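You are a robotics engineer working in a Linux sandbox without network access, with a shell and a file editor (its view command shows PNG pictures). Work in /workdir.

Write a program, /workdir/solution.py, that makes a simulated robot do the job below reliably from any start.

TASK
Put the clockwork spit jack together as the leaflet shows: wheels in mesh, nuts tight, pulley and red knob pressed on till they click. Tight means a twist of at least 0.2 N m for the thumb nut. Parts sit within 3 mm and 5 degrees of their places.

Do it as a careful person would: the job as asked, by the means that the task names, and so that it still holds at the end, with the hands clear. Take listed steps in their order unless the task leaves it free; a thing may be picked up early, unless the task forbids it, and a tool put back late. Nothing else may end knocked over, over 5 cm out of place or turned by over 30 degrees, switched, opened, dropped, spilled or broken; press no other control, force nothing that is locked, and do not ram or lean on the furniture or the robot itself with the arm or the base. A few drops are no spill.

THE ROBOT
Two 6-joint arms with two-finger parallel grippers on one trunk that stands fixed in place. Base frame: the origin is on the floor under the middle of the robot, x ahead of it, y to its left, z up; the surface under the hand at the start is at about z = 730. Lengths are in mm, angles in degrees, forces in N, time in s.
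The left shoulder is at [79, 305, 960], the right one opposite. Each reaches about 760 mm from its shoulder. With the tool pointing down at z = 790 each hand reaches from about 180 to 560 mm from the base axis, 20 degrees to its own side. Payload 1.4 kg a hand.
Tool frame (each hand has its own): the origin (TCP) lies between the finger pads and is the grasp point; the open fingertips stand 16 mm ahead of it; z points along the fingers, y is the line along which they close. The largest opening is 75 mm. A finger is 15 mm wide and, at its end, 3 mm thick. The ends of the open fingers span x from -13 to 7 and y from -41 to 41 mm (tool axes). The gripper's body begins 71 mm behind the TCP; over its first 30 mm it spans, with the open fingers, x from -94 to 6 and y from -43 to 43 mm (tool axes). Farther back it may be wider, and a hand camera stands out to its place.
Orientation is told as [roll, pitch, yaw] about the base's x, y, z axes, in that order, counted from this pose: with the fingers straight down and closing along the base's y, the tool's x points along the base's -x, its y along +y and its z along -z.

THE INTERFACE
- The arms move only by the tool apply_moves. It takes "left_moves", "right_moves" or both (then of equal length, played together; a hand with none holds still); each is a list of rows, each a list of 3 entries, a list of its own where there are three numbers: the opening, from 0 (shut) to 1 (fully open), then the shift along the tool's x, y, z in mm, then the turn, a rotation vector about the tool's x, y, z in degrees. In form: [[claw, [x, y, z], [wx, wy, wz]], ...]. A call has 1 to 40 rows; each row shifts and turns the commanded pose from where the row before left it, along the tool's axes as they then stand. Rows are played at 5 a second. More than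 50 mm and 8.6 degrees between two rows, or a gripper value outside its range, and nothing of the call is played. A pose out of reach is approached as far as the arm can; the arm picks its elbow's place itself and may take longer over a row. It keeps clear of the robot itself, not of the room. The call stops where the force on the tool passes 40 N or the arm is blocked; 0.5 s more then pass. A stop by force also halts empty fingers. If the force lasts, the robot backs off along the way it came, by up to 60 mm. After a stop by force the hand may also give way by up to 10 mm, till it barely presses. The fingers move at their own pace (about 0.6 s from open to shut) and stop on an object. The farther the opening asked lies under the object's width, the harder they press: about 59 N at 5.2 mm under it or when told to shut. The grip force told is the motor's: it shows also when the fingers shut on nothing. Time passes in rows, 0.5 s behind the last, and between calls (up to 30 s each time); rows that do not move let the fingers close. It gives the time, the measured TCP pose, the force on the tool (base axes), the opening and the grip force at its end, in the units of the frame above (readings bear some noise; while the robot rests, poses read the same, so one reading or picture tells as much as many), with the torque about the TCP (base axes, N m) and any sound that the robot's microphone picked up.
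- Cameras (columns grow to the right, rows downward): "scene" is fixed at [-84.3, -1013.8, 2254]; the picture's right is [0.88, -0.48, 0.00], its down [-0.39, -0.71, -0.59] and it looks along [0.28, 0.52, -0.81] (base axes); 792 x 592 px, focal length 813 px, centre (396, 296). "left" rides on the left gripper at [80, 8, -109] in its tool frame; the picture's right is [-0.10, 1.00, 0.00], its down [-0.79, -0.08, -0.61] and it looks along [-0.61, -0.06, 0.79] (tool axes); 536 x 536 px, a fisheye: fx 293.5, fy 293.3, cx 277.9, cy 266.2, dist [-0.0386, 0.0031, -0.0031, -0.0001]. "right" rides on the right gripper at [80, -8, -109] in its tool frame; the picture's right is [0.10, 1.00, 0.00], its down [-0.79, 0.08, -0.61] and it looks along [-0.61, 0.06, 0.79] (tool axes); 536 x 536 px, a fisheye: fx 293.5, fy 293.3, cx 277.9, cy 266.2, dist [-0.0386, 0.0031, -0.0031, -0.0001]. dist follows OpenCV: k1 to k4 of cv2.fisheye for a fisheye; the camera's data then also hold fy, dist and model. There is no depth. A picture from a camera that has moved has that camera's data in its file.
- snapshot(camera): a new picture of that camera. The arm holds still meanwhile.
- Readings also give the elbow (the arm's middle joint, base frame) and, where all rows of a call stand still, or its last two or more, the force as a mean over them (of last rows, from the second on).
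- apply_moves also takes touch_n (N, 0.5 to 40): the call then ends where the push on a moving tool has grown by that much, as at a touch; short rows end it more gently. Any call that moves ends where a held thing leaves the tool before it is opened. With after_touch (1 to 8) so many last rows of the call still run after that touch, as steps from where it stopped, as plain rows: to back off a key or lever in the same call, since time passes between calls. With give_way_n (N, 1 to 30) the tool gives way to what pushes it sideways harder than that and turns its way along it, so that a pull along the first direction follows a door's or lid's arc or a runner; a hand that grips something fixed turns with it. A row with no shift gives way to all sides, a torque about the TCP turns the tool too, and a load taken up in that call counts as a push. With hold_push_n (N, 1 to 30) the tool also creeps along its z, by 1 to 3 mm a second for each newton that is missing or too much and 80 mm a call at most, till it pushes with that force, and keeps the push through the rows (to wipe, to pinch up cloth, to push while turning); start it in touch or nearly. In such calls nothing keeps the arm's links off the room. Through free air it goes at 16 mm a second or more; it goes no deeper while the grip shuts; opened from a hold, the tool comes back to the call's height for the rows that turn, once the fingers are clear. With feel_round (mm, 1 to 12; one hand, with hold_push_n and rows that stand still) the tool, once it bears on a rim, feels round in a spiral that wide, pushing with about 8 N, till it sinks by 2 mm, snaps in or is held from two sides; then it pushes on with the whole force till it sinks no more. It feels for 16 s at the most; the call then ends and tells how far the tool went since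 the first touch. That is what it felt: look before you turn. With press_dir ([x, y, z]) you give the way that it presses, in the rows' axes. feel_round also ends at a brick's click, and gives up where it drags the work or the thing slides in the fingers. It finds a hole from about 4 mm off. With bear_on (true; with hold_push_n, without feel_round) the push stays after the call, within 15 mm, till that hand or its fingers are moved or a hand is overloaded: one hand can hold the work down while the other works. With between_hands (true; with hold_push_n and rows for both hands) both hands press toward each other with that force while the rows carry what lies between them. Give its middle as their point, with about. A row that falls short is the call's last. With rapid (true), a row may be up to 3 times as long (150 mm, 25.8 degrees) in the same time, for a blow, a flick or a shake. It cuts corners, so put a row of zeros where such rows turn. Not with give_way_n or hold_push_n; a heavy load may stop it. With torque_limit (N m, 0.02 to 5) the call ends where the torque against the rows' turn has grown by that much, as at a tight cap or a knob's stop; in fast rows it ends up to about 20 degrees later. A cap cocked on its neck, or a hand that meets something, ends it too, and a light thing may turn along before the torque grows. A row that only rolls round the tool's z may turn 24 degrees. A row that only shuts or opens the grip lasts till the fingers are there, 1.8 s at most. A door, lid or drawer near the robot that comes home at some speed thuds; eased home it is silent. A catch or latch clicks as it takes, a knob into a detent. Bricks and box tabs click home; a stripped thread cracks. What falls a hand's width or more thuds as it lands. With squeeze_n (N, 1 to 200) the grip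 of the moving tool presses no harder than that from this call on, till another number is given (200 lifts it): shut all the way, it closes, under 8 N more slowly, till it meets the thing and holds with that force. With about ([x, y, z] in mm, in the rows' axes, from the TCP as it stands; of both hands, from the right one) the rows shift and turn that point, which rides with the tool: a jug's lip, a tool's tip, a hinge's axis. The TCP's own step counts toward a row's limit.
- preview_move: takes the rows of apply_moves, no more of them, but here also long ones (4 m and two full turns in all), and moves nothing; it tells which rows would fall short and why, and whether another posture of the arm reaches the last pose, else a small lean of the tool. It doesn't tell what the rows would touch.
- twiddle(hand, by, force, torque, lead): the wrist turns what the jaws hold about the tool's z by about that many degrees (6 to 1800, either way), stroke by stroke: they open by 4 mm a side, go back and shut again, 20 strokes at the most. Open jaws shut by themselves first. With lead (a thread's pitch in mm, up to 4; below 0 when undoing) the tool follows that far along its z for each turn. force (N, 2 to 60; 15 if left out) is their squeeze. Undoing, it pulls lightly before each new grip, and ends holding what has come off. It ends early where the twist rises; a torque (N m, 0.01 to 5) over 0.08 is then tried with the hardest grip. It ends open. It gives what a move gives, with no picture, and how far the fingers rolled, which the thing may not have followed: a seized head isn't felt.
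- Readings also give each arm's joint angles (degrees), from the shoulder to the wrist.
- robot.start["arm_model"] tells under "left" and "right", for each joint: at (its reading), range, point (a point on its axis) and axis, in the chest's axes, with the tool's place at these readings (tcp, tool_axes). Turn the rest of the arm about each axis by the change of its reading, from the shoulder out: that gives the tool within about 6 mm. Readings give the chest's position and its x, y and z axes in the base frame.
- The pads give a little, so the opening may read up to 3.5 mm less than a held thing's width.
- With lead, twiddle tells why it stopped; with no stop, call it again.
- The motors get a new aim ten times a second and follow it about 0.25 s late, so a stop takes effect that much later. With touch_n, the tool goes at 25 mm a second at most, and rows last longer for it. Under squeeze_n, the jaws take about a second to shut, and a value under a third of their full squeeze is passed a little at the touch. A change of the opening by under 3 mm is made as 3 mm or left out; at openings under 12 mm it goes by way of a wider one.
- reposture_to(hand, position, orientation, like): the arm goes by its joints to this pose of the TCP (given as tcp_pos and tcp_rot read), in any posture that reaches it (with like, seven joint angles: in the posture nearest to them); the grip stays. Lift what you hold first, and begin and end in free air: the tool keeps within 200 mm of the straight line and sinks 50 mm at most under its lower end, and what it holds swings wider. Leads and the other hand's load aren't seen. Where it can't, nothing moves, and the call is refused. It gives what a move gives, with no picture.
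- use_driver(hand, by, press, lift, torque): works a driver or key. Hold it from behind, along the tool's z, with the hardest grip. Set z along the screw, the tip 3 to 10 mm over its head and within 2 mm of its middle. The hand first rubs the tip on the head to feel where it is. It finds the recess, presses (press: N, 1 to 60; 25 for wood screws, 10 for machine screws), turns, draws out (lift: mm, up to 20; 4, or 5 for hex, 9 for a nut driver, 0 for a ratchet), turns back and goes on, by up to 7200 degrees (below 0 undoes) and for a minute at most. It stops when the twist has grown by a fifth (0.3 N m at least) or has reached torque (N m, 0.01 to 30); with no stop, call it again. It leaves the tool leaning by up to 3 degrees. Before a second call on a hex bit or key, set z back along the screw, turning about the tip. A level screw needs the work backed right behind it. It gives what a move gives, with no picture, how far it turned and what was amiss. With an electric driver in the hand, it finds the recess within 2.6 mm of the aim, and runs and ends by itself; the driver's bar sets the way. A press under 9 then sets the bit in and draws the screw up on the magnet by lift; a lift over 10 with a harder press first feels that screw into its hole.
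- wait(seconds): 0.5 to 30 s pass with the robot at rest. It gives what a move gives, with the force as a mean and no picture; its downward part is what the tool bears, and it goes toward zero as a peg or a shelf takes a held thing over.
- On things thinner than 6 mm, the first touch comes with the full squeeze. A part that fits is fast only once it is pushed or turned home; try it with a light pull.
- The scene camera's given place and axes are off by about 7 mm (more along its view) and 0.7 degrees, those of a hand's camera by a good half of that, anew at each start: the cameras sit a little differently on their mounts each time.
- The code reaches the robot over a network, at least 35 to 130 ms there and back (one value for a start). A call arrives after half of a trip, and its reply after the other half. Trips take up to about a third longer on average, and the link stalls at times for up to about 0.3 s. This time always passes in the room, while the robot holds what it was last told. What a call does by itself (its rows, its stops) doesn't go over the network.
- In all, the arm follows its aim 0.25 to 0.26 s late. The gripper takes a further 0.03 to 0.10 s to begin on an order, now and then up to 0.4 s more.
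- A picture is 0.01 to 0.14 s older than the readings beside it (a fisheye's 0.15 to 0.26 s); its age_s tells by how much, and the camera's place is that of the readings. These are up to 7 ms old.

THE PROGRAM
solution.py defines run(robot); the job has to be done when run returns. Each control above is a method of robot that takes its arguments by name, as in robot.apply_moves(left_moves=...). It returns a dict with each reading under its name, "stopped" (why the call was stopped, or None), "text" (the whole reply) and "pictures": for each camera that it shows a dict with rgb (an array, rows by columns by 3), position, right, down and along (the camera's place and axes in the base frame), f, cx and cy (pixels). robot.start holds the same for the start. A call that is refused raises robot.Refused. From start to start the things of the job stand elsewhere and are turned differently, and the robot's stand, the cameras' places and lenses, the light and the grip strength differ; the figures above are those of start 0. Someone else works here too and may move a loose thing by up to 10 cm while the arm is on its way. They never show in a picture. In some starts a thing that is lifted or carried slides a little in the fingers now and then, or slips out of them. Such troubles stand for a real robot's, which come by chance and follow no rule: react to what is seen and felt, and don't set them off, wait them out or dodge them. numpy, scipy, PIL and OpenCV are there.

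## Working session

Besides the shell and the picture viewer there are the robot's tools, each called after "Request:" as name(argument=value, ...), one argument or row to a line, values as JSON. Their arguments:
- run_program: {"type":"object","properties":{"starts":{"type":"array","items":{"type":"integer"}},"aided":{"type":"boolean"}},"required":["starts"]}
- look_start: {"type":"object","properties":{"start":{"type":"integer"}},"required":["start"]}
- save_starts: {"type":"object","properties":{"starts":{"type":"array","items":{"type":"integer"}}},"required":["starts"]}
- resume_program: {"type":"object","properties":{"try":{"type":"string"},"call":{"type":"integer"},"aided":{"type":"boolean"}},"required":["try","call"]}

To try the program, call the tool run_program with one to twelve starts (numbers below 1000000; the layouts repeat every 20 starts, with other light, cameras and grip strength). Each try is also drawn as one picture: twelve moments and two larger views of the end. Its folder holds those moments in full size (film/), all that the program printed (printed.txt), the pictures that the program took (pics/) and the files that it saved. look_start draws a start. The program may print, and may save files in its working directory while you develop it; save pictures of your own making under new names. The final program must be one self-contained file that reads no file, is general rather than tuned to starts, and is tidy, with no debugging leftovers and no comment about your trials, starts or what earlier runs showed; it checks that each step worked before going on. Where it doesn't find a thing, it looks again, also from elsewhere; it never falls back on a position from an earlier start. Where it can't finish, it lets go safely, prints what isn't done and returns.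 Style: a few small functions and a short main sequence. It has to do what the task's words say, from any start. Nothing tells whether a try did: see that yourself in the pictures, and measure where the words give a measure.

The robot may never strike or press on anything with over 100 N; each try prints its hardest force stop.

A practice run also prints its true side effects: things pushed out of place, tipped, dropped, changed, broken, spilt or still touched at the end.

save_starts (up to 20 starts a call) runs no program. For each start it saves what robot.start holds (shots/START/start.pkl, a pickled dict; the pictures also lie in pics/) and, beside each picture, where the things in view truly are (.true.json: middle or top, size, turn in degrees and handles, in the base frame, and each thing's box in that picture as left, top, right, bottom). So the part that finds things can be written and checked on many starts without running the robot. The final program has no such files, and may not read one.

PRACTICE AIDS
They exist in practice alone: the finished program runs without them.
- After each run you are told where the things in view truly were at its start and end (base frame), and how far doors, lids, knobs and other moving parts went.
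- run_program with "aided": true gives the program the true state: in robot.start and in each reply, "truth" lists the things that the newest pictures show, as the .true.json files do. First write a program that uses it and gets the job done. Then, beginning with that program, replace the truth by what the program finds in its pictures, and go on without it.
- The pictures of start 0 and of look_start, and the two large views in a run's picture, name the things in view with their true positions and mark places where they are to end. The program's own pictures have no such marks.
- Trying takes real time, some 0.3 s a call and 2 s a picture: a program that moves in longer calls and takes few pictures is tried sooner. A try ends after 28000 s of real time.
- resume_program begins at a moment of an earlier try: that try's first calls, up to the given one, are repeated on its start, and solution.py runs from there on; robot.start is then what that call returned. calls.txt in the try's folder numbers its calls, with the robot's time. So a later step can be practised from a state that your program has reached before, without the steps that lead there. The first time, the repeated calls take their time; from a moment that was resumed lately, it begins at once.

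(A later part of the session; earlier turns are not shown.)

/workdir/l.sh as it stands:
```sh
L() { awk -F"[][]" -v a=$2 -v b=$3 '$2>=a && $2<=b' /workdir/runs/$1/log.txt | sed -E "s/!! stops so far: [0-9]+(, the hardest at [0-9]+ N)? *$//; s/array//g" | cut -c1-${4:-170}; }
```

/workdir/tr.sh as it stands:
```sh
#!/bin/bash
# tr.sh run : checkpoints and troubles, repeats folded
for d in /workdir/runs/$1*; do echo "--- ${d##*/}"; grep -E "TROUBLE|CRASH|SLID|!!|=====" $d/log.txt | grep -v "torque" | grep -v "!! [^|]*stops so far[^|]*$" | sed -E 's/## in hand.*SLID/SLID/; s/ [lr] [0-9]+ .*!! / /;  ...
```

```bash
cd /workdir && diff -r src_043 src
```

```text
diff -r src_043/57_find.py src/57_find.py
97,98c97,100
<         free = view.sees((1.2 * grid - 0.2 * view.eye).reshape(-1, 3), blockers).reshape(*grid.shape[:2], 1)
<         maps = np.dstack([60 * edges, 0.6 * pick_out(stuffs_in(view), view.project(grid) / 2)[..., :MAT]]) * free
---
>         maps, depth = np.dstack([60 * edges, 0.6 * pick_out(stuffs_in(view), view.project(grid) / 2)[..., :MAT]]), 1.2
>         if any(shape.cast(T, centre, -UP[None])[0][0] < np.inf for shape, T in blockers):    # on top of them, what they don't explain counts
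>             maps, depth = np.where(self.explained(view, grid, blockers), np.minimum(maps, 0), maps), 0.97
>         maps *= view.sees((view.eye + depth * (grid - view.eye)).reshape(-1, 3), blockers).reshape(*grid.shape[:2], 1)
100a103,121
>     def explained(self, view, grid, bodies):
>         """Which edges and stuffs the bodies themselves put on the maps."""
>         depths, stuffs = np.array([shape.cast(T, view.eye, unit(grid - view.eye).reshape(-1, 3)) for shape, T in bodies]).transpose(1, 0, 2)
>         stuff = np.take_along_axis(stuffs, depths.argmin(0)[None], 0).reshape(*grid.shape[:2], 1)
>         known = np.dstack([np.zeros((*grid.shape[:2], 8)), stuff == np.arange(MAT)])
>         for shape, T in bodies:
>             points, along = shape.outline(T, view.eye, self.cell / 2)
>             cells, ways = (column[view.sees(points, bodies)] for column in self.place(points, along))
>             known[cells[:, :1] + SHIFT, cells[:, 1:] + SHIFT, (ways[:, None] + [-1, 0, 1]) % 8] = 1
>         return cv2.dilate(known, np.ones((3, 3))) > 0
> 
>     def place(self, points, along):
>         """The windows in which points show, and the ways in which edges run that go along these directions at the first of them."""
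>         rays = points - self.eye
>         slant = rays[..., :2] / (rays[..., 2:] + 1e-6)
>         cells = (self.eye[:2] + slant * (self.centre[2] - self.eye[2]) - self.centre[:2]) / self.cell + (HALF - SHIFT + 0.5)
>         along = along[..., :2] - slant[..., :along.shape[-2], :] * along[..., 2:]
>         return np.clip(cells, 0, 2 * (HALF - SHIFT) - 1).astype(int), (np.round(np.arctan2(along[..., 1], along[..., 0]) * 8 / np.pi) % 8).astype(int)
> 
104,105c125
<         R, eye, centre = poses[:, :3, :3], self.eye, self.centre
<         sights = (np.einsum("nji,nj->ni", R, eye - poses[:, :3, 3]) - kind.shape.middle) @ SIGHTS.T
---
>         sights = (np.einsum("nji,nj->ni", poses[:, :3, :3], self.eye - poses[:, :3, 3]) - kind.shape.middle) @ SIGHTS.T
107,113c127,128
<         rays, along = carry_all(poses, points) - eye, along @ R.transpose(0, 2, 1)
<         slant = rays[..., :2] / (rays[..., 2:] + 1e-6)
<         cells = (eye[:2] + slant * (centre[2] - eye[2]) - centre[:2]) / self.cell + (HALF - SHIFT + 0.5)
<         cells = np.clip(cells, 0, 2 * (HALF - SHIFT) - 1).astype(int)
<         along = along[..., :2] - slant[:, :along.shape[1]] * along[..., 2:]
<         channel = np.c_[np.round(np.arctan2(along[..., 1], along[..., 0]) * 8 / np.pi) % 8, 8 + stuff].astype(int)
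<         parts = np.split(self.windows[channel, cells[..., 0], cells[..., 1]], [along.shape[1]], 1)
---
>         cells, ways = self.place(carry_all(poses, points), along @ poses[:, :3, :3].transpose(0, 2, 1))
>         parts = np.split(self.windows[np.c_[ways, 8 + stuff.astype(int)], cells[..., 0], cells[..., 1]], [ways.shape[1]], 1)
139c154
<     for T in matches(kind, R, floors, clues)[0]:
---
>     for T in matches(kind, R, floors, clues)[0][:150]:
diff -r src_043/60_bench.py src/60_bench.py
120a121,124
>         if footing(self.frame.T, point) == 0:
>             relief, around = self.relief(), point + list(product(range(-12, 13, 4), range(-12, 13, 4), [0]))
>             tops, counts = np.unique(np.round(relief.tops[0][relief.cells(around)] / 5) * 5, return_counts=True)
>             return list(tops[np.argsort(-counts)[:4]])
176a181,182
>             if arm.thing is self.frame:    # in one call, since a stretched arm that pauses under this load counts as blocked
>                 path = path[::-(len(path) // 33 + 1)][::-1]
diff -r src_043/62_look.py src/62_look.py
66a67,72
> def best_guess(bench, kind, centre, clues):
>     """The rough merit of a part's best match near a centre, its kind and its middle."""
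>     poses, scores = matches(kind, attitudes(kind), bench.floors(centre), clues)
>     return 0.55 * scores[0], kind, carry(poses[0], kind.shape.middle)
> 
> 
68c74
<     """For each heap in the views that is so clear, the best match of each missing kind: its rough merit, kind and middle."""
---
>     """For each heap in the views that is so clear, a guess of each missing kind."""
76,78c82
<             for kind in bench.missing if clues else []:
<                 poses, scores = matches(kind, attitudes(kind), bench.floors(centre), clues)
<                 found.append((0.55 * scores[0], kind, carry(poses[0], kind.shape.middle)))
---
>             found += [best_guess(bench, kind, centre, clues) for kind in bench.missing if clues]
81a86,93
> def guesses_on_jack(bench, views, kind):
>     """Guesses of a part that may have fallen on the jack."""
>     for centre in carry(bench.frame.T, list(product(range(-96, 97, 24), range(-48, 49, 24), [0]))):
>         centre[2] = max(bench.floors(centre)) + 8
>         if clues := [Evidence(view, centre, bench.bodies_near(centre)) for view in best_views(views, centre, 4)]:
>             yield best_guess(bench, kind, centre, clues)
> 
> 
166c178
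<     """Looks for a part: round the place where it was lost, then all over the table, each time from other places."""
---
>     """Looks for a part: round the place where it was lost, all over the table, each time from other places, and on the jack."""
169,170c181,184
<     stages = [(lambda: look_round(bench, np.r_[bench.lost.pop(kind)[:2], MAT_TOP], 215), 0.5, SURE)] * (kind in bench.lost)
<     for look, clear, least in stages + [(lambda: [steadied(view, bench.mat) for view in survey(bench, depths)], 0.58, SURE), (list, 0.4, LIKELY)]:
---
>     stages = [(lambda: look_round(bench, np.r_[bench.lost.pop(kind)[:2], MAT_TOP], 215), 0.5, SURE),
>               (lambda: [steadied(view, bench.mat) for view in survey(bench, depths)], 0.58, SURE),
>               (lambda: look_round(bench, bench.frame.middle, 190), None, SURE), (list, 0.4, LIKELY)]
>     for look, clear, least in stages[kind not in bench.lost:]:
173c187
<         take_stock(bench, views, guesses_from(bench, views, clear), least)
---
>         take_stock(bench, views, guesses_from(bench, views, clear) if clear else guesses_on_jack(bench, views, kind), least)
diff -r src_043/70_handle.py src/70_handle.py
78c78,79
<         arm.move(eased(arm, raised(arm.tool() @ pose([0, 0, -30]), 2)), 6)
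---
>         arm.move(eased(arm, pose(-12 * unit(arm.tool()[:3, 2] * [1, 1, 0])) @ arm.tool()), 3)
>         arm.move(eased(arm, arm.tool() @ pose([0, 0, -20])), 6)
```

```bash
cd /workdir && export OMP_NUM_THREADS=1 OPENBLAS_NUM_THREADS=1 && timeout 200 python3 dry.py 11 2>&1 | tail -30; cat src/05_head.py src/80_main.py src/90_run.py src/62_look.py
```

```text
11 23s site [310.   0.] | yaw -91 | small wheel T0l:1/6  | bridge T0r:1/0 T0r:1/0  | pawl T15l:2/5  | key T101r:1/1 T101l:3/8^ T0l:1/0 
from collections import namedtuple
from contextlib import suppress
from functools import cache, cached_property, lru_cache
from itertools import product

import cv2
import numpy as np
from numpy.lib.stride_tricks import sliding_window_view
from scipy.spatial.transform import Rotation

LENS_CIRCLE = 300
BRASS, STEEL, BLACK, BLUE, COPPER, BRONZE, BEECH, RED, MAT, WOOD, FINGER, PEG = range(12)
# ---------------------------------------------------------------- the job

TRIES, SEARCHES = 8, 3    # how often a step may fail, and a search for a part


def whole_jack():
    return Shape(FRAME.placed(pose()), *[seat.kind.shape.placed(seat_pose(pose(), seat, seat.yaws[0])) for seat in SEATS])


def in_the_way(bench, site):
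    """A loose part that would lie too near the jack on this site to be taken up with ease."""
    for thing in bench.loose:
        distance = footing(site, thing.middle) - thing.shape.radius
        if distance < 100:
            plain = taking(bench, bench.relief(), thing.kind, thing.T @ thing.kind.twins)[0].min()
            beside = taking(bench, Relief([bench.mat, Thing(whole_jack(), site), *bench.loose]), thing.kind, thing.T @ thing.kind.twins)[0].min()
            if distance < 12 or beside > plain + REGRASP:
                return thing


def choose_site(bench):
    """The frame's place for the work: on the bare table within easy reach of both hands, with few parts in the way."""
    sites = [pose([x, y, TABLE_TOP], turn(UP, heading(bench.mat.T[:3, 0]) - 90)) for x in range(280, 351, 5) for y in range(-60, 61, 10)]
    sites = [T for T in sites if 70 - TABLE_HALF[0] < carry(inverse(bench.mat.T), T[:3, 3])[0] < -195]
    return min(sites, key=lambda T: np.linalg.norm(T[:2, 3] - SITE) / 60
               + sum(np.clip((60 - footing(T, thing.middle)) / 30, 0, 1) for thing in bench.loose))


def bring_frame(bench):
    """Clears a place in front of the robot and carries the frame there."""
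    site = choose_site(bench)
    while thing := in_the_way(bench, site):
        stops = list(rests(bench, thing, free_spots(bench, thing), False))
        aside = Stop(np.concatenate([stop.poses for stop in stops]), np.concatenate([stop.extra for stop in stops]), 25, False)
        arm = fetch(bench, lambda: thing, aside)
        put_down(bench, arm, next_stop(bench, arm, [aside])[1])
    yaws = np.arange(0, 360, 15)
    poses = np.array([site @ pose(R=turn(UP, yaw)) for yaw in yaws])
    free = (bench.relief(bench.frame).room(poses, FRAME.skin(6.0)) > 4) | (yaws % 180 == 0)
    goal = Stop(poses[free], np.where(yaws % 180, 3 * REGRASP + np.abs(wrap(yaws, 180)) / 10, yaws / 90)[free], 45, False)
    while min(frame.apart(bench.frame.T, T) @ np.array([1, 4]) for T in poses[::12]) > 40:
        arm = fetch(bench, lambda: bench.frame, goal)
        put_down(bench, arm, next_stop(bench, arm, [goal])[1])
        follow_jack(bench, arm.look())


def part_for(bench, seat):
    """The handiest loose part for a seat."""
    if not any(thing.kind is seat.kind for thing in bench.loose):
        search(bench, seat.kind)
    place = seat_pose(bench.frame.T, seat)[:3, 3]
    return min((thing for thing in bench.loose if thing.kind is seat.kind), key=lambda thing: np.linalg.norm(thing.middle - place))


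def fill(bench, seat):
    """Puts a part on a seat and makes it fast."""
    if thing := next((thing for thing in bench.seated if thing.seat == seat), None):
        check_seat(bench, thing, [])
    else:
        thing = mount(bench, fetch(bench, lambda: part_for(bench, seat), seat_stop(bench, seat)), seat)
    if seat.kind is nut:
        screw_down(bench, thing)


def persist(bench, step, *arguments):
    """Does a step, beginning anew with empty hands where something goes amiss."""
    for arm in bench.arms:
        arm.wish, arm.shunned, bench.in_vain = None, [], 0
    for tries in range(TRIES):
        try:
            if tries:
                recover(bench)
            return step(bench, *arguments)
        except Stuck as trouble:
            say('TROUBLE', trouble)
            if tries == TRIES - 1 or bench.in_vain > SEARCHES:
                raise
def run(robot):
    bench = Bench(robot)
    try:
        get_bearings(bench)
        persist(bench, bring_frame)
        for seat in SEATS:
            persist(bench, fill, seat)
    except (Stuck, robot.Refused) as trouble:
        print(f"Not done, as {trouble}:", ", ".join(seat.kind.name for seat in SEATS if seat not in [thing.seat for thing in bench.seated]))
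        with suppress(Stuck):
            recover(bench)
    for arm in bench.arms:
        with suppress(Stuck):
            bench.park(arm)
# ---------------------------------------------------------------- finding things

SURE, LIKELY = 30, 14    # merits of a match
DISCS = {nut: 9.5, ratchet: 4.5, pulley: 6.5, knob: 7}    # parts that look much the same turned over about this height
ROUND_FRAME = [((-120, 120, 250), -60), ((-220, 0, 200), 0), ((-100, -60, 260), 60), ((-40, 200, 230), 60), ((-200, 150, 330), -30), ((-60, 40, 240), -90)]


def overlaps(kind, T, bodies):
    """Whether a part at this pose would lie inside one of the bodies."""
    points = carry(T, kind.shape.skin(4.0))
    return any((shape.distance(carry(inverse(B), points)) < -1).mean() > 0.08 for shape, B in bodies)


def squared(T, views):
    """The ratchet's pose, turned by whole teeth till its square hole lies as the views show it."""
    flat, corners = np.add.outer(np.arange(-8, 8.1, 0.4), 1j * np.arange(-8, 8.1, 0.4)), 0
    for view in views:
        seen = fit(RATCHET, T, [view], np.array([1.5, 1.5, 1, 0.5, 0.5, 1]), (2, 1.5, 1, 0.7))[0]
        face = np.dstack([flat.real, flat.imag, np.full(flat.shape, 9.0 * (carry(inverse(T), view.eye)[2] > 4.5))])
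        grey = sample(view.rgb, view.project(carry(seen, face))).mean(2)
        hollow = np.abs(grey - np.median(grey[np.abs(flat) > 5.5])) * (np.abs(flat) < 6)
        hollow = np.minimum(hollow, np.median(hollow[np.abs(flat) < 3]))
        offset = flat - np.average(flat, weights=hollow ** 2 + 1e-9)
        corners -= (hollow * np.exp(4j * np.angle(offset) - (np.abs(offset) - 3.7) ** 2 / 1.6)).sum()
    return T @ pose(R=turn(UP, 30 * round(np.angle(corners, deg=True) / 120)))


def borne_out(kind, T, view):
    """How much the finer edges of a disc speak for its pose, and the shade in its bore if that is open below only."""
    T = fit(kind.shape, T, [view], np.array([1.5, 1.5, 1.5, 4, 4, 4]), (2, 1.5, 1, 1, 0.7, 0.7))[0]
    found, count = view.pull(kind.shape, T, (), 0.7)[2:]
    ring = np.array([turn(UP, angle)[:, 0] for angle in range(0, 360, 30)]) * kind.shape.radius
    bore, face = np.median(sample(view.rgb, view.project(carry(T, [0.12 * ring, 0.5 * ring]))).mean(2), 1)
    shown = kind in (pulley, knob) and unit(T[:3, 3] - view.eye) @ T[:3, 2] > 0.25
    return found - 0.3 * count + shown * 30 * (min(np.log((face + 5) / (bore + 5)), 0.6) - 0.25)


def turned_over(kind, T, views):
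    """By how much the views bear out a disc's pose better if it is turned over."""
    over = [T @ pose([0, 0, 2 * DISCS[kind]], OVER @ turn(UP, yaw)) for yaw in (0, 10, 20)[:3 if kind is ratchet else 1]]
    poses = [fit(kind.shape, guess, views, np.array([2, 2, 2, 6, 6, 6]), (2, 1.5, 1, 1))[0] for guess in [T, *over]]
    merits = [sum(borne_out(kind, guess, view) for view in views) + 3 * guess[2, 2] for guess in poses]
    say('way up', kind.name, round(angle_between(T[:3, 2], UP)), len(views), np.round(merits))
    return max(merits[1:]) - merits[0]


def examine(bench, kind, point, views, floors=()):
    """How much speaks for a part that lies anyhow near a point, on the table or at one of the given heights, and its pose."""
    views, bodies, R = best_views(views, point), bench.bodies_near(point), attitudes(kind)
    floors = [*floors, *[MAT_TOP + BLOCKS[2]] * (kind is bridge), *bench.floors(point)]
    merit, T = recognise(kind, R, point, floors, views, bodies) if views else (0, None)
    if merit > LIKELY / 2 and kind in DISCS and turned_over(kind, T, views) > 0:
        merit, T = recognise(kind, R[R[:, :, 2] @ T[:3, 2] < -0.9], carry(T, kind.shape.middle), floors, views, bodies)
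    if T is None or overlaps(kind, T, bodies + [(MAT_SHAPE, raised(bench.mat.T, -2)), (LEAFLET, bench.mat.T)]):
        return 0, None
    T = raised(T, max(0, TABLE_TOP - carry(T, kind.shape.corners)[:, 2].min()))
    return merit, squared(T, views) if kind is ratchet else kind.nearest(T, pose()) if kind is pillar else T


def confirm(bench, thing, views):
    """How much speaks for a thing lying about as it did, and its pose now."""
    R = np.array([turn(UP, angle) @ thing.T[:3, :3] for angle in (0, -5, 5, -10, 10)])
    merit, T = recognise(thing.kind, R, thing.middle, [carry(thing.T, thing.shape.corners)[:, 2].min()], views, bench.bodies_near(thing.middle, thing))
    return (0, None) if T is None else (merit, thing.kind.nearest(T, thing.T))


def best_guess(bench, kind, centre, clues):
    """The rough merit of a part's best match near a centre, its kind and its middle."""
    poses, scores = matches(kind, attitudes(kind), bench.floors(centre), clues)
    return 0.55 * scores[0], kind, carry(poses[0], kind.shape.middle)


def guesses_from(bench, views, clear):
    """For each heap in the views that is so clear, a guess of each missing kind."""
    grid = carry(bench.mat.T, np.stack(np.meshgrid(np.arange(-330, 125, 3), np.arange(-550, 551, 3), [0], indexing="ij"), -1)[:, :, 0])
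    heaps, found = clutter(views, grid, [bench.mat.body] + [thing.body for thing in bench.things]), []
    peaks = (heaps == cv2.dilate(heaps, np.ones((7, 7)))) & (heaps > clear)
    for centre in grid[1:-1, 1:-1][peaks[1:-1, 1:-1]] + 13 * UP:
        bodies = bench.bodies_near(centre)
        if all(shape.distance(carry(inverse(T), centre - np.outer([0, 6, 20], UP))).min() > 9 for shape, T in bodies):
            clues = [Evidence(view, centre, bodies) for view in best_views(views, centre)]
            found += [best_guess(bench, kind, centre, clues) for kind in bench.missing if clues]
    return found


def guesses_on_jack(bench, views, kind):
    """Guesses of a part that may have fallen on the jack."""
    for centre in carry(bench.frame.T, list(product(range(-96, 97, 24), range(-48, 49, 24), [0]))):
        centre[2] = max(bench.floors(centre)) + 8
        if clues := [Evidence(view, centre, bench.bodies_near(centre)) for view in best_views(views, centre, 4)]:
            yield best_guess(bench, kind, centre, clues)


def take_stock(bench, views, guesses, least):
    """Adds those of the missing parts that the views show near the guesses, the surest first."""
    queue = [(*guess, None, None) for guess in guesses]
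    while queue := sorted((entry for entry in queue if entry[0] > least and entry[1] in bench.missing), key=lambda entry: entry[0]):
        merit, kind, point, T, neighbours = queue.pop()
        bodies = bench.bodies_near(point, reach=45)
        if neighbours == len(bodies):
            bench.things.append(Thing(kind.shape, T, kind))
            bench.things[-1].sure = upright(T, 2) and merit > SURE
            say('found', kind.name, round(merit), point, round(angle_between(T[:3, 2], UP)))
        elif all(shape.distance(carry(inverse(B), point[None]))[0] > 2 for shape, B in bodies):
            merit, T = examine(bench, kind, point, views)
            if T is not None:
                point = carry(T, kind.shape.middle)
                queue.append((merit, kind, point, T, len(bench.bodies_near(point, reach=45))))


def review(bench, views):
    """Forgets the loose parts that the views show to be gone."""
    for thing in bench.loose:
        near = [view for view in best_views(views, thing.middle, 4) if np.linalg.norm(view.eye - thing.middle) < 320]
        if len(near) > 1 and sum(view.sees(thing.middle[None], bench.bodies_near(thing.middle, thing))[0] for view in near) > 1:
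            merit = confirm(bench, thing, near)[0]
            say('review', thing.kind.name, round(merit))
            if merit < LIKELY:
                bench.things.remove(thing)


def survey(bench, depths):
    """Pictures of the whole length of the mat, at these distances beyond its middle."""
    views = []
    for arm in bench.arms[::-1]:
        side = np.sign(arm.base[1])
        for row, y in enumerate((70, 250, 430)):
            for column, x in enumerate(depths[::(-1) ** row]):
                for aside in (-100, 100)[::(-1) ** column]:
                    views += bench.look_at(arm, carry(bench.mat.T, [x, side * y, 0]), np.array([-60 if aside * x > 0 else 20, side * aside, 215]))
    return views


def look_round(bench, point, height):
    """Pictures of a point from four sides."""
    arm = min(bench.arms, key=lambda arm: np.linalg.norm(arm.base - point))
    outward = heading(point - arm.base)
    offsets = [turn(UP, outward + angle) @ [0.55 * height, 0, height] for angle in (30, 120, 210, 300)]
    return [steadied(view, bench.mat) for offset in offsets for view in bench.look_at(arm, point, offset)]


def inspect(bench, thing):
    """Looks closely at a part whose pose is in doubt."""
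    views, low = look_round(bench, thing.middle, 160), carry(thing.T, thing.shape.corners)[:, 2].min()
    floors = [low] * int(low > MAT_TOP + 5)
    bench.things.remove(thing)
    merit, T = examine(bench, thing.kind, thing.middle, views, floors)
    if merit > LIKELY:
        merit, T = max((merit, T), examine(bench, thing.kind, carry(T, thing.shape.middle), views, floors), key=lambda found: found[0])
    say('inspect', thing.kind.name, round(merit), T is not None and (thing.kind.apart(T, thing.T), round(angle_between(T[:3, 2], UP))))
    snap(views[0], thing.middle, thing.shape.radius + 25, [(thing.shape, thing.T if T is None else T)], f'inspect {merit:.0f}')
    if merit < LIKELY / 2 or merit < LIKELY and thing.kind.apart(T, thing.T)[0] > 2:
        bench.lost[thing.kind] = thing.middle
        raise Stuck(f"the {thing.kind.name} isn't where it was")
    thing.T, thing.sure = T, True
    bench.things.append(thing)


def find_jack(bench):
    """Looks for the frame, with all that sits on it, round the place where it last was."""
    kind, middle = Kind("jack", bench.jack(), frame.weight, [], [0]), bench.frame.middle
    views, tried = look_round(bench, middle, 260), []
    for x, y in product(range(-110, 111, 55), repeat=2):
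        clues = [Evidence(view, middle + [x, y, 0], (), cell_for(kind)) for view in views]
        poses, scores = matches(kind, attitudes(kind), (MAT_TOP, TABLE_TOP), clues)
        tried.append((scores[0], poses[0]))
    fits = [fit(kind.shape, T, views, np.array([6, 6, 6, 3, 3, 4]), (6, 4, 3, 2, 1.5, 1, 1)) for _, T in sorted(tried, key=lambda pair: -pair[0])[:5]]
    T, share, _ = max(fits, key=lambda found: found[1])
    say('find jack', [round(f[1], 2) for f in fits], gap(T, bench.frame.T))
    snap(views[0], carry(T, FRAME.middle), 140, [(kind.shape, T)], f'refound {share:.2f}')
    if share < 0.3:
        raise Stuck("the frame is nowhere to be seen")
    bench.move_jack(level(T, min(MAT_TOP, TABLE_TOP, key=lambda floor: abs(floor - T[2, 3]))) if upright(T, 2) else T)
    bench.frame.sure = True


def search(bench, kind):
    """Looks for a part: round the place where it was lost, all over the table, each time from other places, and on the jack."""
    views, count = [], len([thing for thing in bench.things if thing.kind is kind])
    depths = np.array([-230, -100, 60]) + 35 * ((bench.in_vain + 1) % 3 - 1)
    stages = [(lambda: look_round(bench, np.r_[bench.lost.pop(kind)[:2], MAT_TOP], 215), 0.5, SURE),
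              (lambda: [steadied(view, bench.mat) for view in survey(bench, depths)], 0.58, SURE),
              (lambda: look_round(bench, bench.frame.middle, 190), None, SURE), (list, 0.4, LIKELY)]
    for look, clear, least in stages[kind not in bench.lost:]:
        views += look()
        review(bench, views)
        take_stock(bench, views, guesses_from(bench, views, clear) if clear else guesses_on_jack(bench, views, kind), least)
        if len([thing for thing in bench.things if thing.kind is kind]) > count:
            return
    bench.in_vain += 1
    raise Stuck(f"a {kind.name} is nowhere to be seen")


def find_missing(bench, kinds):
    """Searches for the parts of these kinds whose places aren't known, so that nothing is put down on them."""
    for kind in kinds:
        if kind in bench.missing:
            with suppress(Stuck):
                search(bench, kind)


def recalibrate(bench, views, sightings):
    calibrate(bench.arms, sightings)
    for view in views:
        view.arm.own(view, view.q, view.width)


def first_sight(bench):
    """Finds each camera's place on its mount, and about where the frame stands."""
    best = (None, 0.0)
    for x, y in (540, 60), (560, 220), (640, 0):
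        for arm in bench.arms:
            side = np.sign(arm.base[1])
            for view in bench.look_at(arm, np.array([x, side * y, MAT_TOP]), np.array([-170, side * 120, 290])):
                arm.grip(15)
                find_mount(arm, [view, arm.look()])
                best = max(best, find_frame(arm.own(view, view.q, view.width)), key=lambda found: found[1])
        if best[1] > 0.4:
            return best[0][:3, 3]
    raise Stuck("the frame is nowhere to be seen")


def get_bearings(bench):
    """Calibrates the arms and their cameras on the frame and the mat, and takes stock of the parts."""
    target, views = first_sight(bench) + 20 * UP, []
    for arm, (offset, roll) in product(bench.arms, ROUND_FRAME):
        side = np.sign(arm.base[1])
        views += bench.look_at(arm, target, np.multiply(offset, [1, side, 1]), roll * side)
    found = [(view, T, information) for view in views for T, share, information in [find_frame(view)] if share > 0.4]
    found = [(view, T, information) for view, T, information in found if sum(T[:3, 0] @ other[:3, 0] for _, other, _ in found) > 0]
    if len(found) < 4:
        raise Stuck("the frame doesn't show clearly")
    bench.frame.T = level(found[0][1], MAT_TOP)
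    recalibrate(bench, views, [Sighting(view, bench.frame, inverse(view.T) @ T, information) for view, T, information in found])
    recalibrate(bench, views, sightings_of(bench.frame, views))
    bench.mat.T = find_mat(views, bench.frame.T[:3, 3])[0]
    views += survey(bench, (-100, 60))
    for _ in range(2):
        near = [view for view in views if np.linalg.norm(view.eye - bench.frame.middle) < 400]
        recalibrate(bench, views, sightings_of(bench.frame, near) + sightings_of(bench.mat, views, [bench.frame.body]))
    for arm in bench.arms:
        arm.white = white_of([view for view in views if view.arm is arm][-6:], bench.mat)
    bench.things, bench.frame.sure, views = [bench.frame], True, [steadied(view, bench.mat) for view in views]
    take_stock(bench, views, [(np.inf, bridge, carry(bench.mat.T, BLOCKS))], SURE)
    take_stock(bench, views, guesses_from(bench, views, 0.58), LIKELY)
    find_missing(bench, bench.missing)
```

Request:
run_program(
  starts=[51,21,26,30,32,33],
)

```text
start 51: the program ran to its end; ended at 2429 s after 1141 calls; force stops 0; side effects: none; picture: runs/045_start51/film.png
truly, at the start (base frame, mm): jack frame middle [606.0, -73.0, 790.0], turned -90.0 degrees; spring barrel middle [589.0, 105.0, 769.0], turned -90.0 degrees; large wheel middle [544.0, 202.0, 777.0], turned -15.0 degrees; small wheel middle [671.0, 207.0, 769.0], turned -152.0 degrees; fan fly middle [642.0, 321.0, 769.0], turned 132.0 degrees; steel pillar middle [482.0, -120.0, 770.0], turned -23.0 degrees; steel pillar middle [521.0, 66.0, 770.0], turned -125.0 degrees; steel pillar middle [455.0, 67.0, 758.0], turned 74.0 degrees; brass bridge middle [634.0, -399.0, 776.0], turned -90.0 degrees; ratchet middle [519.0, 339.0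, 746.0], turned -88.0 degrees; steel pawl middle [458.0, 117.0, 734.0], turned -81.0 degrees; winding key middle [438.0, -487.0, 736.0], turned -88.0 degrees; bronze bell middle [566.0, -243.0, 757.0], turned -90.0 degrees; thumb nut middle [497.0, 12.0, 749.0], turned 90.0 degrees; thumb nut middle [482.0, -61.0, 749.0], turned 180.0 degrees; thumb nut middle [499.0, -384.0, 749.0], turned -144.0 degrees
truly, at the end (base frame, mm): jack frame middle [314.0, 4.0, 778.0], turned -90.0 degrees; spring barrel middle [314.0, 57.0, 771.0], turned -149.0 degrees; large wheel middle [323.0, 17.0, 779.0], turned -68.0 degrees; small wheel middle [307.0, -14.0, 770.0], turned 107.0 degrees; steel pillar middle [314.0, -86.0, 771.0], turned -33.0 degrees; steel pillar middle [273.0, 92.0, 771.0], turned 174.0 degrees; steel pillar middle [353.0, 92.0, 771.0], turned 76.0 degrees; brass bridge middle [314.0, 4.0, 821.0], turned -90.0 degrees; ratchet middle [314.0, 58.0, 808.0], turned -179.0 degrees; steel pawl middle [302.0, 77.0, 808.0], turned -115.0 degrees; winding key middle [313.0, 58.0, 834.0], turned -90.0 degrees; bronze bell middle [314.0, -40.0, 823.0], turned -10.0 degrees; thumb nut middle [353.0, 92.0, 811.0], turned 99.0 degrees; thumb nut middle [273.0, 92.0, 811.0], turned -171.0 degrees; thumb nut middle [314.0, -86.0, 811.0], turned -138.0 degrees; boxwood pulley middle [323.0, 17.0, 812.0], turned 29.0 degrees

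start 21: the program ran to its end; ended at 2585 s after 1205 calls; force stops 0; side effects: none; picture: runs/045_start21/film.png
truly, at the start (base frame, mm): jack frame middle [576.0, 194.0, 790.0], turned 87.0 degrees; spring barrel middle [570.0, 363.0, 769.0], turned -173.0 degrees; large wheel middle [474.0, 625.0, 766.0], turned -105.0 degrees; small wheel middle [618.0, 475.0, 769.0], turned 92.0 degrees; fan fly middle [427.0, 269.0, 769.0], turned 142.0 degrees; steel pillar middle [382.0, 573.0, 737.0], turned -90.0 degrees; steel pillar middle [408.0, 533.0, 758.0], turned 79.0 degrees; steel pillar middle [499.0, 444.0, 770.0], turned 3.0 degrees; brass bridge middle [584.0, -149.0, 776.0], turned -90.0 degrees; ratchet middle [546.0, 549.0, 746.0], turned 139.0 degrees; steel pawl middle [470.0, 118.0, 746.0], turned 179.0 degrees; winding key middle [496.0, -19.0, 763.0], turned 46.0 degrees; bronze bell middle [440.0, 180.0, 757.0], turned -22.0 degrees; thumb nut middle [497.0, -110.0, 749.0], turned -172.0 degrees; thumb nut middle [423.0, -106.0, 749.0], turned 66.0 degrees; thumb nut middle [430.0, 78.0, 749.0], turned 178.0 degrees
truly, at the end (base frame, mm): jack frame middle [313.0, -10.0, 778.0], turned -91.0 degrees; spring barrel middle [314.0, 43.0, 771.0], turned 152.0 degrees; large wheel middle [323.0, 3.0, 779.0], turned -173.0 degrees; small wheel middle [306.0, -28.0, 770.0], turned -42.0 degrees; steel pillar middle [313.0, -100.0, 771.0], turned -18.0 degrees; steel pillar middle [274.0, 79.0, 771.0], turned -60.0 degrees; steel pillar middle [354.0, 78.0, 771.0], turned -60.0 degrees; brass bridge middle [313.0, -11.0, 821.0], turned -91.0 degrees; ratchet middle [314.0, 43.0, 808.0], turned 3.0 degrees; steel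 pawl middle [303.0, 63.0, 808.0], turned -115.0 degrees; winding key middle [314.0, 43.0, 834.0], turned 89.0 degrees; bronze bell middle [313.0, -54.0, 823.0], turned -61.0 degrees; thumb nut middle [313.0, -100.0, 811.0], turned 147.0 degrees; thumb nut middle [274.0, 79.0, 811.0], turned 67.0 degrees; thumb nut middle [354.0, 78.0, 811.0], turned -177.0 degrees; boxwood pulley middle [323.0, 3.0, 812.0], turned 62.0 degrees

start 26: the program ran to its end; ended at 1187 s after 480 calls; force stops 0; side effects: none; picture: runs/045_start26/film.png
truly, at the start (base frame, mm): jack frame middle [555.0, 76.0, 790.0], turned -94.0 degrees; spring barrel middle [566.0, 237.0, 769.0], turned 180.0 degrees; large wheel middle [451.0, 363.0, 777.0], turned -113.0 degrees; small wheel middle [629.0, 324.0, 769.0], turned -56.0 degrees; fan fly middle [417.0, 453.0, 769.0], turned 124.0 degrees; steel pillar middle [432.0, 261.0, 770.0], turned 116.0 degrees; steel pillar middle [564.0, 485.0, 770.0], turned -139.0 degrees; steel pillar middle [512.0, 465.0, 770.0], turned 160.0 degrees; brass bridge middle [580.0, -240.0, 776.0], turned -90.0 degrees; ratchet middle [446.0, 158.0, 746.0], turned 20.0 degrees; steel pawl middle [600.0, 438.0, 746.0], turned 11.0 degrees; winding key middle [488.0, -264.0, 763.0], turned 104.0 degrees; bronze bell middle [512.0, -84.0, 757.0], turned -90.0 degrees; thumb nut middle [404.0, 65.0, 740.0], turned 161.0 degrees; thumb nut middle [426.0, 14.0, 749.0], turned 95.0 degrees; thumb nut middle [462.0, -185.0, 749.0], turned 77.0 degrees
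truly, at the end (base frame, mm): jack frame middle [285.0, 2.0, 778.0], turned -90.0 degrees; spring barrel middle [284.0, 54.0, 771.0], turned 169.0 degrees; large wheel middle [294.0, 14.0, 779.0], turned 167.0 degrees; small wheel middle [278.0, -17.0, 771.0], turned -177.0 degrees; fan fly middle [290.0, -45.0, 775.0], turned 106.0 degrees; steel pillar middle [432.0, 261.0, 770.0], turned 116.0 degrees; steel pillar middle [564.0, 485.0, 770.0], turned -139.0 degrees; steel pillar middle [512.0, 465.0, 770.0], turned 160.0 degrees; brass bridge middle [580.0, -240.0, 776.0], turned -90.0 degrees; ratchet middle [446.0, 158.0, 746.0], turned 20.0 degrees; steel pawl middle [600.0, 438.0, 746.0], turned 11.0 degrees; winding key middle [488.0, -264.0, 763.0], turned 104.0 degrees; bronze bell middle [512.0, -84.0, 757.0], turned -90.0 degrees; thumb nut middle [404.0, 65.0, 740.0], turned 161.0 degrees; thumb nut middle [426.0, 14.0, 749.0], turned 95.0 degrees; thumb nut middle [462.0, -185.0, 749.0], turned 77.0 degrees
Not done, as no grasp brings the fly to its place: fly, pillar, pillar, pillar, bridge, thumb nut, thumb nut, thumb nut, ratchet, pawl, key, pulley, bell, red knob

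start 30: the program ran to its end; ended at 2650 s after 1201 calls; force stops 0; side effects: none; picture: runs/045_start30/film.png
truly, at the start (base frame, mm): jack frame middle [556.0, -84.0, 790.0], turned -90.0 degrees; spring barrel middle [618.0, 103.0, 769.0], turned 108.0 degrees; large wheel middle [603.0, 209.0, 777.0], turned 12.0 degrees; small wheel middle [432.0, 259.0, 769.0], turned -34.0 degrees; fan fly middle [576.0, 363.0, 758.0], turned -75.0 degrees; steel pillar middle [528.0, 207.0, 770.0], turned 39.0 degrees; steel pillar middle [480.0, 104.0, 770.0], turned -1.0 degrees; steel pillar middle [488.0, 189.0, 770.0], turned 127.0 degrees; brass bridge middle [584.0, -410.0, 776.0], turned -90.0 degrees; ratchet middle [413.0, 100.0, 743.0], turned 35.0 degrees; steel pawl middle [414.0, -109.0, 743.0], turned -176.0 degrees; winding key middle [406.0, -301.0, 751.0], turned 147.0 degrees; bronze bell middle [454.0, 16.0, 757.0], turned -159.0 degrees; thumb nut middle [409.0, -426.0, 740.0], turned 95.0 degrees; thumb nut middle [499.0, -292.0, 749.0], turned -124.0 degrees; thumb nut middle [462.0, -461.0, 749.0], turned -5.0 degrees
truly, at the end (base frame, mm): jack frame middle [295.0, 5.0, 778.0], turned -92.0 degrees; spring barrel middle [297.0, 57.0, 771.0], turned 31.0 degrees; large wheel middle [305.0, 17.0, 779.0], turned -69.0 degrees; small wheel middle [288.0, -13.0, 770.0], turned -147.0 degrees; fan fly middle [298.0, -42.0, 771.0], turned -166.0 degrees; steel pillar middle [292.0, -85.0, 771.0], turned -14.0 degrees; steel pillar middle [338.0, 91.0, 771.0], turned -7.0 degrees; steel pillar middle [258.0, 94.0, 771.0], turned 57.0 degrees; brass bridge middle [295.0, 4.0, 821.0], turned -93.0 degrees; ratchet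 middle [298.0, 58.0, 808.0], turned -92.0 degrees; steel pawl middle [287.0, 78.0, 808.0], turned -118.0 degrees; winding key middle [297.0, 58.0, 834.0], turned -92.0 degrees; bronze bell middle [293.0, -39.0, 823.0], turned 167.0 degrees; thumb nut middle [259.0, 94.0, 811.0], turned 135.0 degrees; thumb nut middle [339.0, 91.0, 811.0], turned -151.0 degrees; thumb nut middle [292.0, -85.0, 811.0], turned 39.0 degrees

start 32: the program ran to its end; ended at 2302 s after 1038 calls; force stops 0; side effects: none; picture: runs/045_start32/film.png
truly, at the start (base frame, mm): jack frame middle [506.0, 77.0, 790.0], turned -90.0 degrees; spring barrel middle [551.0, 268.0, 769.0], turned -80.0 degrees; large wheel middle [389.0, 194.0, 777.0], turned -172.0 degrees; small wheel middle [477.0, 421.0, 769.0], turned 8.0 degrees; fan fly middle [541.0, 470.0, 769.0], turned -167.0 degrees; steel pillar middle [384.0, 297.0, 770.0], turned -72.0 degrees; steel pillar middle [413.0, 548.0, 737.0], turned -1.0 degrees; steel pillar middle [555.0, 512.0, 770.0], turned -9.0 degrees; brass bridge middle [534.0, -249.0, 776.0], turned -90.0 degrees; ratchet middle [391.0, 97.0, 746.0], turned -155.0 degrees; steel pawl middle [533.0, 422.0, 746.0], turned -47.0 degrees; winding key middle [445.0, -361.0, 763.0], turned 160.0 degrees; bronze bell middle [413.0, -108.0, 757.0], turned 85.0 degrees; thumb nut middle [359.0, -14.0, 740.0], turned -73.0 degrees; thumb nut middle [384.0, -174.0, 749.0], turned -150.0 degrees; thumb nut middle [397.0, 44.0, 749.0], turned 72.0 degrees
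truly, at the end (base frame, mm): jack frame middle [279.0, 7.0, 778.0], turned -91.0 degrees; spring barrel middle [279.0, 60.0, 771.0], turned -103.0 degrees; large wheel middle [288.0, 20.0, 779.0], turned 139.0 degrees; small wheel middle [272.0, -11.0, 770.0], turned -105.0 degrees; steel pillar middle [320.0, 95.0, 771.0], turned -60.0 degrees; steel pillar middle [240.0, 95.0, 771.0], turned -50.0 degrees; steel pillar middle [278.0, -83.0, 771.0], turned -119.0 degrees; brass bridge middle [279.0, 5.0, 821.0], turned -91.0 degrees; ratchet middle [279.0, 60.0, 808.0], turned 90.0 degrees; steel pawl middle [269.0, 79.0, 808.0], turned -115.0 degrees; winding key middle [280.0, 59.0, 834.0], turned -90.0 degrees; bronze bell middle [278.0, -37.0, 823.0], turned 103.0 degrees; thumb nut middle [278.0, -83.0, 811.0], turned -175.0 degrees; thumb nut middle [240.0, 95.0, 811.0], turned -61.0 degrees; thumb nut middle [320.0, 94.0, 811.0], turned 64.0 degrees; boxwood pulley middle [288.0, 20.0, 812.0], turned -127.0 degrees

start 33: the program ran to its end; ended at 2269 s after 1035 calls; force stops 0; side effects: none; picture: runs/045_start33/film.png
truly, at the start (base frame, mm): jack frame middle [506.0, -23.0, 790.0], turned -90.0 degrees; spring barrel middle [489.0, 155.0, 769.0], turned -90.0 degrees; large wheel middle [469.0, 247.0, 777.0], turned -90.0 degrees; small wheel middle [584.0, 221.0, 769.0], turned 133.0 degrees; fan fly middle [416.0, 355.0, 769.0], turned 105.0 degrees; steel pillar middle [401.0, 202.0, 770.0], turned 177.0 degrees; steel pillar middle [460.0, 414.0, 770.0], turned 67.0 degrees; steel pillar middle [474.0, 335.0, 770.0], turned -135.0 degrees; brass bridge middle [534.0, -349.0, 776.0], turned -90.0 degrees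; ratchet middle [557.0, 315.0, 746.0], turned -61.0 degrees; steel pawl middle [555.0, 374.0, 746.0], turned 53.0 degrees; winding key middle [426.0, -473.0, 751.0], turned -156.0 degrees; bronze bell middle [466.0, -193.0, 757.0], turned -90.0 degrees; thumb nut middle [359.0, -430.0, 740.0], turned -80.0 degrees; thumb nut middle [358.0, -108.0, 740.0], turned 75.0 degrees; thumb nut middle [383.0, 22.0, 749.0], turned -4.0 degrees
truly, at the end (base frame, mm): jack frame middle [277.0, 45.0, 778.0], turned -89.0 degrees; spring barrel middle [277.0, 98.0, 771.0], turned -147.0 degrees; large wheel middle [286.0, 59.0, 779.0], turned -145.0 degrees; small wheel middle [270.0, 27.0, 770.0], turned 45.0 degrees; steel pillar middle [316.0, 134.0, 771.0], turned 142.0 degrees; steel pillar middle [236.0, 133.0, 771.0], turned -151.0 degrees; brass bridge middle [277.0, 44.0, 821.0], turned -89.0 degrees; ratchet middle [277.0, 99.0, 808.0], turned -179.0 degrees; steel pawl middle [265.0, 118.0, 808.0], turned -112.0 degrees; winding key middle [277.0, 98.0, 834.0], turned -90.0 degrees; bronze bell middle [278.0, 1.0, 823.0], turned -56.0 degrees; thumb nut middle [279.0, -45.0, 811.0], turned -147.0 degrees; thumb nut middle [236.0, 133.0, 811.0], turned -9.0 degrees; thumb nut middle [316.0, 134.0, 811.0], turned 6.0 degrees; boxwood pulley middle [286.0, 59.0, 812.0], turned -168.0 degrees; bell knob middle [278.0, 1.0, 846.0], turned -148.0 degrees
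```

```bash
cd /workdir; ./tr.sh 045 | fold -w 250; . ./l.sh; L 045_start26 330 480 200 | grep -E "##|!!" | tail -70
```

```text
--- 045_start21
bring_frame[132] s0[155] s1[196] <[205] the fingers don't get round the large wheel> s2[245] s3[292] s4[342] s5[369] s6[407] <[421] the pillar isn't where it was> <[459] stopped in row 27 (left hand): the held thing left the tool; the> <[460] the pil
lar has slipped out of the fingers> s7[501] <[515] SLID> <[535] the bridge doesn't go home> s8[596] s9[707] s10[831] s11[1019] s12[1064] s13[1098] s14[1127] <[1150] snap> s15[1154] s16[1177] <[1199] snap> finished[1205] 
--- 045_start26
bring_frame[132] s0[156] s1[202] s2[223] s3[245] <[282] the fly sits too high> <[285] the fly isn't where it was> +<[461] the fingers missed the fly> <[477] no grasp brings the fly to its place> +++finished[480] 
--- 045_start30
bring_frame[133] s0[188] s1[222] s2[249] s3[271] s4[317] s5[344] s6[381] s7[409] s8[452] s9[599] s10[754] s11[955] s12[1006] s13[1091] s14[1115] <[1135] snap> s15[1139] s16[1161] <[1195] snap> finished[1201] 
--- 045_start32
bring_frame[132] s0[189] s1[217] s2[239] s3[261] s4[287] s5[312] <[330] the pillar isn't where it was> s6[391] s7[420] s8[464] s9[566] s10[705] s11[887] s12[927] s13[949] s14[970] <[992] snap> s15[996] s16[1015] <[1032] snap> finished[1038] 
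--- 045_start33
bring_frame[133] s0[153] <[168] SLID> s1[183] s2[208] s3[234] s4[257] s5[280] s6[305] s7[330] s8[381] s9[474] s10[632] <[651] the thumb nut isn't where it was> ++s11[881] s12[908] s13[932] s14[957] <[977] snap> s15[981] s16[1002] <[1029] snap> finish
ed[1035] 
--- 045_start51
bring_frame[135] s0[157] s1[190] s2[215] s3[243] s4[276] s5[302] s6[328] s7[357] s8[402] s9[504] s10[635] s11[844] s12[888] <[896] the fingers don't get round the pawl> s13[934] s14[1032] <[1055] snap> s15[1059] <[1068] the fingers don't get round th
e bell> s16[1106] <[1135] snap> finished[1141] 
[424] ## review bridge 783
[424] ## review bell 263
[424] ## review pillar 78
[424] ## review pillar 110
[424] ## review pillar 98
[424] ## review thumb nut 120
[424] ## review thumb nut 102
[424] ## review pulley 149
[424] ## review thumb nut 87
[424] ## review key 130
[424] ## review ratchet 56
[424] ## review pawl 36
[424] ## review red knob 73
[437] ## review bridge 783
[437] ## review bell 263
[437] ## review pillar 78
[437] ## review pillar 110
[437] ## review pillar 98
[437] ## review thumb nut 120
[437] ## review thumb nut 102
[437] ## review pulley 149
[437] ## review thumb nut 87
[437] ## review key 130
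[437] ## review ratchet 56
[437] ## review pawl 36
[437] ## review red knob 73
[437] ## review bridge 783
[437] ## review bell 263
[437] ## review pillar 78
[437] ## review pillar 110
[437] ## review pillar 98
[437] ## review thumb nut 120
[437] ## review thumb nut 102
[437] ## review pulley 149
[437] ## review thumb nut 87
[437] ## review key 130
[437] ## review ratchet 56
[437] ## review pawl 36
[437] ## review red knob 73
[437] ## found fly 21 [687.9 252.3 761.1] 132
[451] ## inspect fly 38 ((16.731087448133923, 18.237591689864427), 118)
[451] ## plan fly 118 cost 10.6 27.8 79
[454] ## approach fly left 30 [-2.   4.2  0.  -0.8 -0.5  0.2] 12.4 [-12.7   0.   14. ] [0.9 0.  0.5]
[454] ## way in [-2.   0.3  0. ]
[460] ## at [ 0.5  0.8 -0.2] [-0.  -0.3 -0.3  0.3  0.   0. ]
[461] ## TROUBLE the fingers missed the fly
[477] ## inspect fly 36 ((5.065949462077381, 24.3406833620928), 103)
[477] ## plan fly 103 cost inf 14.0 79
[477] ## TROUBLE no grasp brings the fly to its place
[477] ## plan fly 103 cost inf 14.0 79
[477] ## TROUBLE no grasp brings the fly to its place
[477] ## plan fly 103 cost inf 14.0 79
[477] ## TROUBLE no grasp brings the fly to its place
[477] ## plan fly 103 cost inf 14.0 79
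[477] ## TROUBLE no grasp brings the fly to its place
[480] ## ===== finished 1186.6 231 04:59
```

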